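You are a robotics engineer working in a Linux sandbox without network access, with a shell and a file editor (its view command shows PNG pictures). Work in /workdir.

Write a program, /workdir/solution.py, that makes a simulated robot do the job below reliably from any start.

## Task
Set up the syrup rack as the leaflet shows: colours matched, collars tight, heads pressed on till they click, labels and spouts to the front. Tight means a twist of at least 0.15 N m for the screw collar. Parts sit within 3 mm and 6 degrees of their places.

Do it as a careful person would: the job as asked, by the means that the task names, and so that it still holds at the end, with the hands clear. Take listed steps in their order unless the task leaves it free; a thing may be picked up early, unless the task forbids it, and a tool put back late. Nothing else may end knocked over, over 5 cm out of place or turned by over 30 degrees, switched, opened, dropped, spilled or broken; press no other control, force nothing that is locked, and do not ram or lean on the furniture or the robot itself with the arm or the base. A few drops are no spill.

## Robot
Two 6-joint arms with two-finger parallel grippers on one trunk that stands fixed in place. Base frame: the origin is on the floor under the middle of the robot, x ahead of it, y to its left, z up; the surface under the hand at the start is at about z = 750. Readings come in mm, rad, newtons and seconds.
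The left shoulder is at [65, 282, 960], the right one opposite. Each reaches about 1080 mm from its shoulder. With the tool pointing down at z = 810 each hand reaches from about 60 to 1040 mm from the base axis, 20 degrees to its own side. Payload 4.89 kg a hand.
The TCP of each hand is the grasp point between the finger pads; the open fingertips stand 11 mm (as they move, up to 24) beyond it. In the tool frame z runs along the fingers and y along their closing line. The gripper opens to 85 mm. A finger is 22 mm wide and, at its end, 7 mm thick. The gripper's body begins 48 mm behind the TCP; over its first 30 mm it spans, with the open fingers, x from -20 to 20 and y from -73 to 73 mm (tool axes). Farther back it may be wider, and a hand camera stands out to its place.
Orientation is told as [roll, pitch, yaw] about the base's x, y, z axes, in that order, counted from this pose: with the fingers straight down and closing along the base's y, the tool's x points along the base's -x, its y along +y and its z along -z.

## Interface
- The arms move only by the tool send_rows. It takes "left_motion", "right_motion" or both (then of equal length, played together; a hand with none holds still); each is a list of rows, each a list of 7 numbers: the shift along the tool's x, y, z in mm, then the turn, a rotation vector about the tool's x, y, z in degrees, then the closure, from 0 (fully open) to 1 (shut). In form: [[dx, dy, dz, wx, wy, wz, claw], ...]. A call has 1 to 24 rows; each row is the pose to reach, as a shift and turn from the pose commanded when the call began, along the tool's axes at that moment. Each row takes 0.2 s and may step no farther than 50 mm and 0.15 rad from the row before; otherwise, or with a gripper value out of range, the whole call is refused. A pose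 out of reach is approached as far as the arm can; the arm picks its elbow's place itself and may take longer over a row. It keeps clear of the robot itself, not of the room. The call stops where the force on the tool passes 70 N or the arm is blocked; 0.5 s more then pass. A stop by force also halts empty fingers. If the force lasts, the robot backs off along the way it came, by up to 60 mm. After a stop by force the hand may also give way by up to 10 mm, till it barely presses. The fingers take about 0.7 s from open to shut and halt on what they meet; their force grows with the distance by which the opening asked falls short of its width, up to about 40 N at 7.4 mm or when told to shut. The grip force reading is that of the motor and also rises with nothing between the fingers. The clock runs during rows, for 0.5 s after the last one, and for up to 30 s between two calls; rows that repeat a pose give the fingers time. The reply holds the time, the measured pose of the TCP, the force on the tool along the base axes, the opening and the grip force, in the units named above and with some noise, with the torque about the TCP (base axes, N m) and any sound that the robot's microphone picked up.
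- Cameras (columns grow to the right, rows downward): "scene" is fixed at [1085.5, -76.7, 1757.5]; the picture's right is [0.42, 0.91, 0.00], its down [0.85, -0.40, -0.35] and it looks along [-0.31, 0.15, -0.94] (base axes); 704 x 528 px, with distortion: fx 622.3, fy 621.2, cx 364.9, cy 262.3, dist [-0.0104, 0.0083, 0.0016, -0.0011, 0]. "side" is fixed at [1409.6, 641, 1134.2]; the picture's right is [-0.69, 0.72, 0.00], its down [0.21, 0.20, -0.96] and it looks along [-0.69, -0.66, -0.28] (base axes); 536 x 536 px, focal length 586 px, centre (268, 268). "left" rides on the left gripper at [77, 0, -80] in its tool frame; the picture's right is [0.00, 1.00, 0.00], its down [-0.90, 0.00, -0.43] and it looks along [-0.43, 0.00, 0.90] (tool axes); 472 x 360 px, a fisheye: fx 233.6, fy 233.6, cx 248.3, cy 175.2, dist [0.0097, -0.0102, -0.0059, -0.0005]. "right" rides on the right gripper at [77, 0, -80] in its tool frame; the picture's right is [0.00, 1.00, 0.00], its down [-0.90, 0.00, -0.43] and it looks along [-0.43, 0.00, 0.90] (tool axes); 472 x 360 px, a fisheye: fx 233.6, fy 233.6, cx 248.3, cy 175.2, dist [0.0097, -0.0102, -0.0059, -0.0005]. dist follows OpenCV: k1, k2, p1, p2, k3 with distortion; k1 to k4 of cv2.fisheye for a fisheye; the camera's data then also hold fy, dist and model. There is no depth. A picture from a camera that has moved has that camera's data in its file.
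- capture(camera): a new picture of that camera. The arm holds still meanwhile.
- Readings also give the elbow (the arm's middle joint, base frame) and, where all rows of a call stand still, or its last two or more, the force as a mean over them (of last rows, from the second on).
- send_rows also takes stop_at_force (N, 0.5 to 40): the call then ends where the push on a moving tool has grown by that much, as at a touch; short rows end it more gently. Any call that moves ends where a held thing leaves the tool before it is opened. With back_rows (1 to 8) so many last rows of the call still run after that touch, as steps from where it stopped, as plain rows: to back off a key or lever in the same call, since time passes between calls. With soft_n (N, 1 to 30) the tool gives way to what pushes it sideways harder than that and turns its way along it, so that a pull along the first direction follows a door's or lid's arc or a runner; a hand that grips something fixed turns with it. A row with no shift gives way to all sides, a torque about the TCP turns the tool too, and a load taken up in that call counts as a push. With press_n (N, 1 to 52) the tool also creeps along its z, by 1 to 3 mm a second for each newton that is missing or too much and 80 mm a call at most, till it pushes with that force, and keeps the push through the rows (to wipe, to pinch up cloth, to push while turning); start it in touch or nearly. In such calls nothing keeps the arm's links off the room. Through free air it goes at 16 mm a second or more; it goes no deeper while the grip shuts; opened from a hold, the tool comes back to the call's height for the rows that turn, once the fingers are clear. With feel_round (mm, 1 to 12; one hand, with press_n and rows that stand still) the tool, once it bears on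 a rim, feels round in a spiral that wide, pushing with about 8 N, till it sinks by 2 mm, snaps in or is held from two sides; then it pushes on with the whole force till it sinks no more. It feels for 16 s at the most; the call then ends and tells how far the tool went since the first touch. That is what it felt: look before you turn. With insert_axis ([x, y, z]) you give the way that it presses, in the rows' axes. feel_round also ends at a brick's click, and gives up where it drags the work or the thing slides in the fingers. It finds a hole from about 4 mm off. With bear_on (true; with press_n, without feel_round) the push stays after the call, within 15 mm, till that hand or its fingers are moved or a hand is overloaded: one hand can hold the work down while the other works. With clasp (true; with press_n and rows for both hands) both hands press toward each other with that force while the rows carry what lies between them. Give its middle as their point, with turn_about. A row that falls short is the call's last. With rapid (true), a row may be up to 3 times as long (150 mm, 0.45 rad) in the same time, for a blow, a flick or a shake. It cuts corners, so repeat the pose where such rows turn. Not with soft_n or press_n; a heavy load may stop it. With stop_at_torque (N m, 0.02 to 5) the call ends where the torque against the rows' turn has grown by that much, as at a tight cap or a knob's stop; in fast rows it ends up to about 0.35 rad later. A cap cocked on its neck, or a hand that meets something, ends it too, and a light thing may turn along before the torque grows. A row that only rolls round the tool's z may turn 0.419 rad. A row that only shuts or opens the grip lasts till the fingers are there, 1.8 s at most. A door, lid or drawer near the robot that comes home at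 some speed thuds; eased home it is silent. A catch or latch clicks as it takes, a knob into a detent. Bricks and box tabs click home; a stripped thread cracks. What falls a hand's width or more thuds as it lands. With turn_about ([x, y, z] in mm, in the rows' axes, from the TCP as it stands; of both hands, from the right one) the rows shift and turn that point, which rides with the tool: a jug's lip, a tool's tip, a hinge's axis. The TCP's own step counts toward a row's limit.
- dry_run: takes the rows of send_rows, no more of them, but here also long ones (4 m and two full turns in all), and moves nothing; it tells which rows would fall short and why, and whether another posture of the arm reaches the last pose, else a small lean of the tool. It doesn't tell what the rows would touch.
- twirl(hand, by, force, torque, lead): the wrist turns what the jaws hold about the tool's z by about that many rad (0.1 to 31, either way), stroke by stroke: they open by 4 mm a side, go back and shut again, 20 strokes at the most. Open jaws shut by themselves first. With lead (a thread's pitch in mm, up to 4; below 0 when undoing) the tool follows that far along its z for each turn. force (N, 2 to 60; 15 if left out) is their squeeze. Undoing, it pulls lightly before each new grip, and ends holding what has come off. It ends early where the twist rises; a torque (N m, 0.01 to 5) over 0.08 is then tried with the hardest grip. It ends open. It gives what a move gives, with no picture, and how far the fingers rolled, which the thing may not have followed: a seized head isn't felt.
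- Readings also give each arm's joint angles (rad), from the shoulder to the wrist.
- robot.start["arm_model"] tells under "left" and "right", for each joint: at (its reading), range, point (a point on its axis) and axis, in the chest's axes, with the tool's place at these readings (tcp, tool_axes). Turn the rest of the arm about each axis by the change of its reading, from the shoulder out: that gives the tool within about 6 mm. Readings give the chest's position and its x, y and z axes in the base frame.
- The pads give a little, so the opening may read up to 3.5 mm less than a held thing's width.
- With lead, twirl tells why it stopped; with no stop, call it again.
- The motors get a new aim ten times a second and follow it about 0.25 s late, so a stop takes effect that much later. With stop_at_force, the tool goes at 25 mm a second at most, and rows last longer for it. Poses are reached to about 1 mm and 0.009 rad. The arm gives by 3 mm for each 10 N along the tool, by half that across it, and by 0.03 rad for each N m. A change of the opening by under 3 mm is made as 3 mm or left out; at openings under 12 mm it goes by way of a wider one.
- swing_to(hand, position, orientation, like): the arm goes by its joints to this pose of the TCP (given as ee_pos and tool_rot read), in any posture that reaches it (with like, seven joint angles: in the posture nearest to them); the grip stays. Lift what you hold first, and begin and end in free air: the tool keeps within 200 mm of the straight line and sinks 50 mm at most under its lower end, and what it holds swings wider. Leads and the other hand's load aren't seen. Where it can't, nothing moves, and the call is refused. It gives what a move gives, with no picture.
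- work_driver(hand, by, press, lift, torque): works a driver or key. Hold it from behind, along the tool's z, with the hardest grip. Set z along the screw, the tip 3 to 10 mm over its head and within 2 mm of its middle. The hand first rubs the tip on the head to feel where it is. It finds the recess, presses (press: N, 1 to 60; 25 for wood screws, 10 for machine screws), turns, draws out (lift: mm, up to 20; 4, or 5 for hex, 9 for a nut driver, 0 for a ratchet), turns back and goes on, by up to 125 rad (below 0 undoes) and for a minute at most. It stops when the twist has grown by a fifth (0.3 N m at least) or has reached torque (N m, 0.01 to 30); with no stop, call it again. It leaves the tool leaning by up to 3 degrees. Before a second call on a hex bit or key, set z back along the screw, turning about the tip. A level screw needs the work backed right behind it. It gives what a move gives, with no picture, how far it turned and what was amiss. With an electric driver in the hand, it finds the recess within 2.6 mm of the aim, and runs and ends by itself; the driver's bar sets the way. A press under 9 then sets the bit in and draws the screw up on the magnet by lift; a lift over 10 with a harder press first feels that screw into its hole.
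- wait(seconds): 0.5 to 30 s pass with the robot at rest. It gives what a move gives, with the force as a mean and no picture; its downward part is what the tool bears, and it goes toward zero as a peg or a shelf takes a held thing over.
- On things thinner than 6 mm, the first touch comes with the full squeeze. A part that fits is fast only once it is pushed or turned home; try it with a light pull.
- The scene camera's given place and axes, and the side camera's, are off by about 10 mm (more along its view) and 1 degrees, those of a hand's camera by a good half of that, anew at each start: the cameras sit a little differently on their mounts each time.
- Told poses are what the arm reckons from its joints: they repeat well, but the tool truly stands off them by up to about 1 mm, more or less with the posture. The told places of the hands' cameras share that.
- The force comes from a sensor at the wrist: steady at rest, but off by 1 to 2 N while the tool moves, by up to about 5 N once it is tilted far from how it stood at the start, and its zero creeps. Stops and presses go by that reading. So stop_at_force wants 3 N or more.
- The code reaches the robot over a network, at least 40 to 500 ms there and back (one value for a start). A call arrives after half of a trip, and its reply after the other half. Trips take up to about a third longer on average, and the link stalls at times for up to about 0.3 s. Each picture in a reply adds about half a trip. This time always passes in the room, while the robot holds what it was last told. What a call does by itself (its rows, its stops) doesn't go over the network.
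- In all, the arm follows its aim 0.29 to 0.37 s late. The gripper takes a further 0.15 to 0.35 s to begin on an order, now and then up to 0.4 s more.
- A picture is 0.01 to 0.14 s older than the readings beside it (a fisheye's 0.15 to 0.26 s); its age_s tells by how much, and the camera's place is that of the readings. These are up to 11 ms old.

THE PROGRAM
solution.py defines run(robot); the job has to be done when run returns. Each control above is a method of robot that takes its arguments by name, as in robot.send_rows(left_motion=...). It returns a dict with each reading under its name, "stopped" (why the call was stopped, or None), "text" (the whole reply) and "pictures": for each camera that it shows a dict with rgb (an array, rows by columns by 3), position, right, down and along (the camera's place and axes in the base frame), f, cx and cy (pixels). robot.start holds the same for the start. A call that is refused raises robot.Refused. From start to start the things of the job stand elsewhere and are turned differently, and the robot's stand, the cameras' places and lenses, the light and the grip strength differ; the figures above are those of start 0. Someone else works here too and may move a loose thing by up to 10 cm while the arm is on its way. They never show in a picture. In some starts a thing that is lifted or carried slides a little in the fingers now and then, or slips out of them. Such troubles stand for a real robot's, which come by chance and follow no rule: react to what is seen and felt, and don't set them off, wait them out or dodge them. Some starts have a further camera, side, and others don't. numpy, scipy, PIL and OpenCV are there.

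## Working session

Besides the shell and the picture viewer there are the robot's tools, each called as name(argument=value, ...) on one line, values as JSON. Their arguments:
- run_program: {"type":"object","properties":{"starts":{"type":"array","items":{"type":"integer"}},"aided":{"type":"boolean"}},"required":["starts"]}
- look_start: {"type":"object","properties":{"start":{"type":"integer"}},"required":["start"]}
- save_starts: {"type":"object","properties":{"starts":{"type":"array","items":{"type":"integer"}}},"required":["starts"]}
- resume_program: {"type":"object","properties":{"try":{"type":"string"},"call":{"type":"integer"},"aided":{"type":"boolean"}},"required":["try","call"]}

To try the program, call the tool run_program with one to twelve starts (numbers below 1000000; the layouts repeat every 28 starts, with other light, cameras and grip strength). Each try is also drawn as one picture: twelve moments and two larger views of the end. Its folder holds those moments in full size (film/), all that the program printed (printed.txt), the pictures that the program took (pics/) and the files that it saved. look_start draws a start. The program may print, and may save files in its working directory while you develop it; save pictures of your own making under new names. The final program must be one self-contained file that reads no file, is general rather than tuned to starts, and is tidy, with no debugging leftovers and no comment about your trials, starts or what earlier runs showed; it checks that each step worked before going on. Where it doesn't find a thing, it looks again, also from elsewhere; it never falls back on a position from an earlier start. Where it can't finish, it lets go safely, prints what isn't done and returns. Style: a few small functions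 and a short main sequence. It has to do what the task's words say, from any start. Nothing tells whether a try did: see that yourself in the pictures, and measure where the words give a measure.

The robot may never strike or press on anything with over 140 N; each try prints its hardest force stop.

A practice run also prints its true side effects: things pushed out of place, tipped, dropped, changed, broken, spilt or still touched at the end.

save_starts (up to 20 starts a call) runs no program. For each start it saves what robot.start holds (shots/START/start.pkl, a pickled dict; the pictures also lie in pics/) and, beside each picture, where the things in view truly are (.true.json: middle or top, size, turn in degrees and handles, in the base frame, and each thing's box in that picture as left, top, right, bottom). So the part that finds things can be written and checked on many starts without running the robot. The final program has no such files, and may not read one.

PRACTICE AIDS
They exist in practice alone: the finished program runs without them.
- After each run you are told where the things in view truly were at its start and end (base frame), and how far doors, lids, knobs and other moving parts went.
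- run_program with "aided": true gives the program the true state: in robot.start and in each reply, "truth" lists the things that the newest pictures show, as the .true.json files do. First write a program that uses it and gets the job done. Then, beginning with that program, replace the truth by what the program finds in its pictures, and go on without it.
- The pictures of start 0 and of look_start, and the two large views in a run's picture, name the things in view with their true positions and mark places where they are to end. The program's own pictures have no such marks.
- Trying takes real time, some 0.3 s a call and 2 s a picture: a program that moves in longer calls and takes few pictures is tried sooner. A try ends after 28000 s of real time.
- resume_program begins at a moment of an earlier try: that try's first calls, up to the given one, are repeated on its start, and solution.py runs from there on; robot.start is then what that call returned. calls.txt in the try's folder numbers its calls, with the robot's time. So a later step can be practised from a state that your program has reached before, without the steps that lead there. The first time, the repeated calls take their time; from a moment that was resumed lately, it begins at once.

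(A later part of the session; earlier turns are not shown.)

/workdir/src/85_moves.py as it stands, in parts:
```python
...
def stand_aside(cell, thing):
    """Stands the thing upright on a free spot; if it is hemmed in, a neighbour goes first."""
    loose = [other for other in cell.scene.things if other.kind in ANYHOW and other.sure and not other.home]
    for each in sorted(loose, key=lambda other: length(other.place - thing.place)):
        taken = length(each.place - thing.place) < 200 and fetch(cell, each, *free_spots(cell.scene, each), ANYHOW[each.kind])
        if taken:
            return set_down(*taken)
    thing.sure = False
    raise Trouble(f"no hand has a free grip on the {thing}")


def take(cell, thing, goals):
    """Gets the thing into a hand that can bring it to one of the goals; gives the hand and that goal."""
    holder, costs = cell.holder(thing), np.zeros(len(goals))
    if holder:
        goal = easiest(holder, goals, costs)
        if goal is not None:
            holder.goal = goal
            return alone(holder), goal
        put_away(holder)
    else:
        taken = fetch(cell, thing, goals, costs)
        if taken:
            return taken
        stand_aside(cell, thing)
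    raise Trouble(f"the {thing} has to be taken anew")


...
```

```bash
cd /workdir && sed -e 's/PRINT //g; s/ | Not done.*/ FAIL/; s/no hand has a free grip on/NOGRIP/; s/has to be taken anew/anew/g' /tmp/mc1.txt | cut -c1-170
```

```text
200 | 0 | 14s | green head tilt 84 at [828. 222. 768.] | pass None 0s | pass None 1s | NOGRIP the green head FAIL
202 | 2 | 7s | green head tilt 84 at [751. 397. 768.] | pass None 0s | pass left 1s | the green head anew
204 | 4 | 5s | orange head tilt 31 at [749. 59. 771.]
206 | 6 | 7s | orange head tilt 84 at [695. 45. 768.] | pass left 0s
208 | 8 | 14s | green head tilt 84 at [713. 301. 768.] | the orange head anew | pass None 0s | pass None 1s | NOGRIP the green head FAIL
210 | 10 | 10s | orange head tilt 84 at [882. 273. 768.] | the orange flask anew | pass left 0s
212 | 12 | 7s | green head tilt 84 at [746. 286. 768.] | pass left 1s
214 | 14 | 18s | cream head tilt 84 at [672. 405. 768.] | pass None 0s | the cream head anew FAIL
216 | 16 | 7s | orange head tilt 31 at [692. 244. 771.] | the orange head anew
218 | 20 | 19s | cream head tilt 84 at [715. 268. 768.] | pass None 0s | pass None 1s | the cream head anew FAIL
220 | 22 | 11s | cream head tilt 84 at [855. 442. 768.] | pass None 0s | pass left 1s | the cream head anew
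222 | 25 | 35s | cream head tilt 180 at [719. 263. 768.] | pass None 1s | pass None 2s | the cream head anew | NOGRIP the cream head FAIL
201 | 1 | 45s | orange head tilt 180 at [720. 190. 768.] | pass None 1s | the orange head anew | pass None 2s | NOGRIP the orange head | pass None 3s FAIL
203 | 3 | 8s | orange head tilt 31 at [811. 60. 771.]
205 | 5 | 12s | green head tilt 84 at [738. 231. 768.] | pass None 0s | NOGRIP the green head FAIL
207 | 7 | 11s | green head tilt 84 at [734. 421. 768.] | pass None 0s | NOGRIP the green head FAIL
209 | 9 | 28s | cream head tilt 180 at [717. 335. 768.] | pass None 1s | the cream head anew | pass None 2s FAIL
211 | 11 | 7s | orange head tilt 31 at [745. 107. 771.]
213 | 13 | 7s | green head tilt 84 at [727. 242. 768.] | pass left 0s
215 | 15 | 17s | cream head tilt 84 at [682. 319. 768.] | pass None 0s | pass None 1s | the cream head anew FAIL
217 | 19 | 10s | green head tilt 84 at [674. 302. 768.] | pass None 0s | NOGRIP the green head FAIL
219 | 21 | 8s | orange head tilt 84 at [790. 111. 768.] | pass left 1s
221 | 23 | 11s | cream head tilt 31 at [791. 266. 771.] | the cream head anew | the orange head anew
223 | 26 | 8s | green head tilt 180 at [750. 243. 768.] | pass left 1s
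200 | 0 | 91s | collar tilt 180 at [891. 179. 766.] | pass None 3s | pass None 7s | the collar anew | pass None 5s | NOGRIP the collar FAIL
202 | 2 | 132s | collar tilt 180 at [820. 318. 766.] | pass None 3s | pass None 8s | the collar anew | pass None 6s | pass None 11s | pass None 10s FAIL
204 | 4 | 123s | collar tilt 180 at [798. -9. 766.] | pass None 3s | pass None 4s | the collar anew | pass None 5s | pass None 9s | NOGRIP the collar | pass None 10s FAIL
206 | 6 | 10s | collar tilt 90 at [786. 182. 773.] | pass left 4s
208 | 8 | 133s | collar tilt 180 at [792. 238. 766.] | pass None 3s | pass None 8s | the collar anew | pass None 7s | pass None 10s | pass None 11s FAIL
210 | 10 | 12s | collar tilt 90 at [934. 260. 773.] | the orange flask anew | pass left 4s
212 | 12 | 9s | collar tilt 90 at [799. 331. 773.] | pass left 3s
214 | 14 | 12s | collar tilt 90 at [746. 435. 773.] | pass left 3s
216 | 16 | 96s | collar tilt 180 at [784. 314. 766.] | pass None 3s | pass None 4s | the collar anew | pass None 6s | pass None 8s FAIL
218 | 20 | 119s | collar tilt 180 at [793. 185. 766.] | pass None 5s | pass None 6s | the collar anew | pass None 4s | pass None 7s | pass None 12s | NOGRIP the collar FA
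220 | 22 | 11s | collar tilt 90 at [932. 320. 773.] | pass left 3s
222 | 25 | 12s | collar tilt 90 at [836. 300. 773.] | pass left 4s | the orange head anew
201 | 1 | 10s | collar tilt 90 at [774. 373. 773.] | pass left 4s | the green head anew
203 | 3 | 129s | collar tilt 180 at [952. 270. 766.] | pass None 6s | the collar anew | pass None 5s | pass None 8s | pass None 7s | NOGRIP the collar FAIL
205 | 5 | 11s | collar tilt 90 at [843. 120. 773.] | pass left 4s
207 | 7 | 86s | collar tilt 180 at [831. 318. 766.] | pass None 3s | pass None 5s | the collar anew | pass None 6s | NOGRIP the collar | pass None 2s FAIL
209 | 9 | 8s | collar tilt 90 at [817. 282. 773.] | pass left 4s
211 | 11 | 156s | collar tilt 180 at [814. 142. 766.] | pass None 6s | pass None 7s | the collar anew | pass None 9s | NOGRIP the collar FAIL
213 | 13 | 9s | collar tilt 90 at [786. 156. 773.] | pass left 4s
215 | 15 | 101s | collar tilt 180 at [793. 229. 766.] | pass None 2s | pass None 4s | the collar anew | pass None 5s | pass None 6s | pass None 8s | pass None 9s | pass N
217 | 19 | 80s | collar tilt 180 at [895. 355. 766.] | pass None 3s | pass None 4s | the collar anew | pass None 5s FAIL
219 | 21 | 95s | collar tilt 180 at [868. 120. 766.] | pass None 3s | pass None 4s | the collar anew | pass None 6s | pass None 7s | pass None 2s | NOGRIP the collar FAIL
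221 | 23 | 89s | collar tilt 180 at [875. 109. 766.] | pass None 2s | pass None 5s | the collar anew | pass None 4s | pass None 6s | pass None 7s FAIL
223 | 26 | 10s | collar tilt 90 at [893. 229. 773.] | pass left 3s
200 | 0 | 10s | green pump tilt 85 at [782. 113. 770.] | pass left 3s
202 | 2 | 7s | green pump tilt 85 at [557. 326. 770.] | pass left 2s
204 | 4 | 22s | orange pump tilt 85 at [617. 134. 770.] | pass None 2s | the orange pump anew | NOGRIP the orange pump FAIL
206 | 6 | 26s | orange pump tilt 85 at [609. 126. 770.] | pass None 2s | the orange pump anew | NOGRIP the orange pump FAIL
208 | 8 | 9s | green pump tilt 85 at [623. 198. 770.] | pass right 3s
210 | 10 | 13s | orange pump tilt 85 at [813. 480. 770.] | the orange flask anew | pass left 4s
212 | 12 | 8s | green pump tilt 85 at [716. 154. 770.] | pass left 2s
214 | 14 | 12s | cream pump tilt 85 at [560. 354. 770.] | pass left 2s
216 | 16 | 12s | orange pump tilt 85 at [711. 398. 770.] | pass left 4s | the orange head anew
218 | 20 | 7s | cream pump tilt 85 at [564. 245. 770.] | pass left 1s
220 | 22 | 36s | cream pump tilt 85 at [760. 367. 770.] | pass None 1s | the cream pump anew FAIL
222 | 25 | 35s | cream pump tilt 85 at [558. 160. 770.] | pass None 2s | the cream pump anew FAIL
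201 | 1 | 7s | orange pump tilt 85 at [545. 358. 770.] | pass left 2s | the green head anew
203 | 3 | 30s | orange pump tilt 85 at [771. 195. 770.] | pass None 2s | the orange pump anew FAIL
205 | 5 | 33s | green pump tilt 85 at [702. 99. 770.] | pass None 2s | the green pump anew | pass None 3s | NOGRIP the green pump FAIL
207 | 7 | 30s | green pump tilt 85 at [749. 320. 770.] | pass None 2s | the green pump anew FAIL
209 | 9 | 25s | cream pump tilt 85 at [645. 291. 770.] | pass None 1s | the cream pump anew FAIL
211 | 11 | 11s | orange pump tilt 85 at [664. 214. 770.] | pass left 3s
213 | 13 | 34s | green pump tilt 85 at [669. 289. 770.] | pass None 2s | the green pump anew FAIL
215 | 15 | 9s | cream pump tilt 85 at [586. 231. 770.] | pass left 2s | gap -2
217 | 19 | 10s | green pump tilt 85 at [664. 294. 770.] | pass left 3s | the green head anew
219 | 21 | 10s | orange pump tilt 85 at [677. 299. 770.] | pass left 2s
221 | 23 | 27s | cream pump tilt 85 at [663. 143. 770.] | pass None 1s | the cream pump anew FAIL
223 | 26 | 10s | green pump tilt 85 at [632. 221. 770.] | pass left 2s
```

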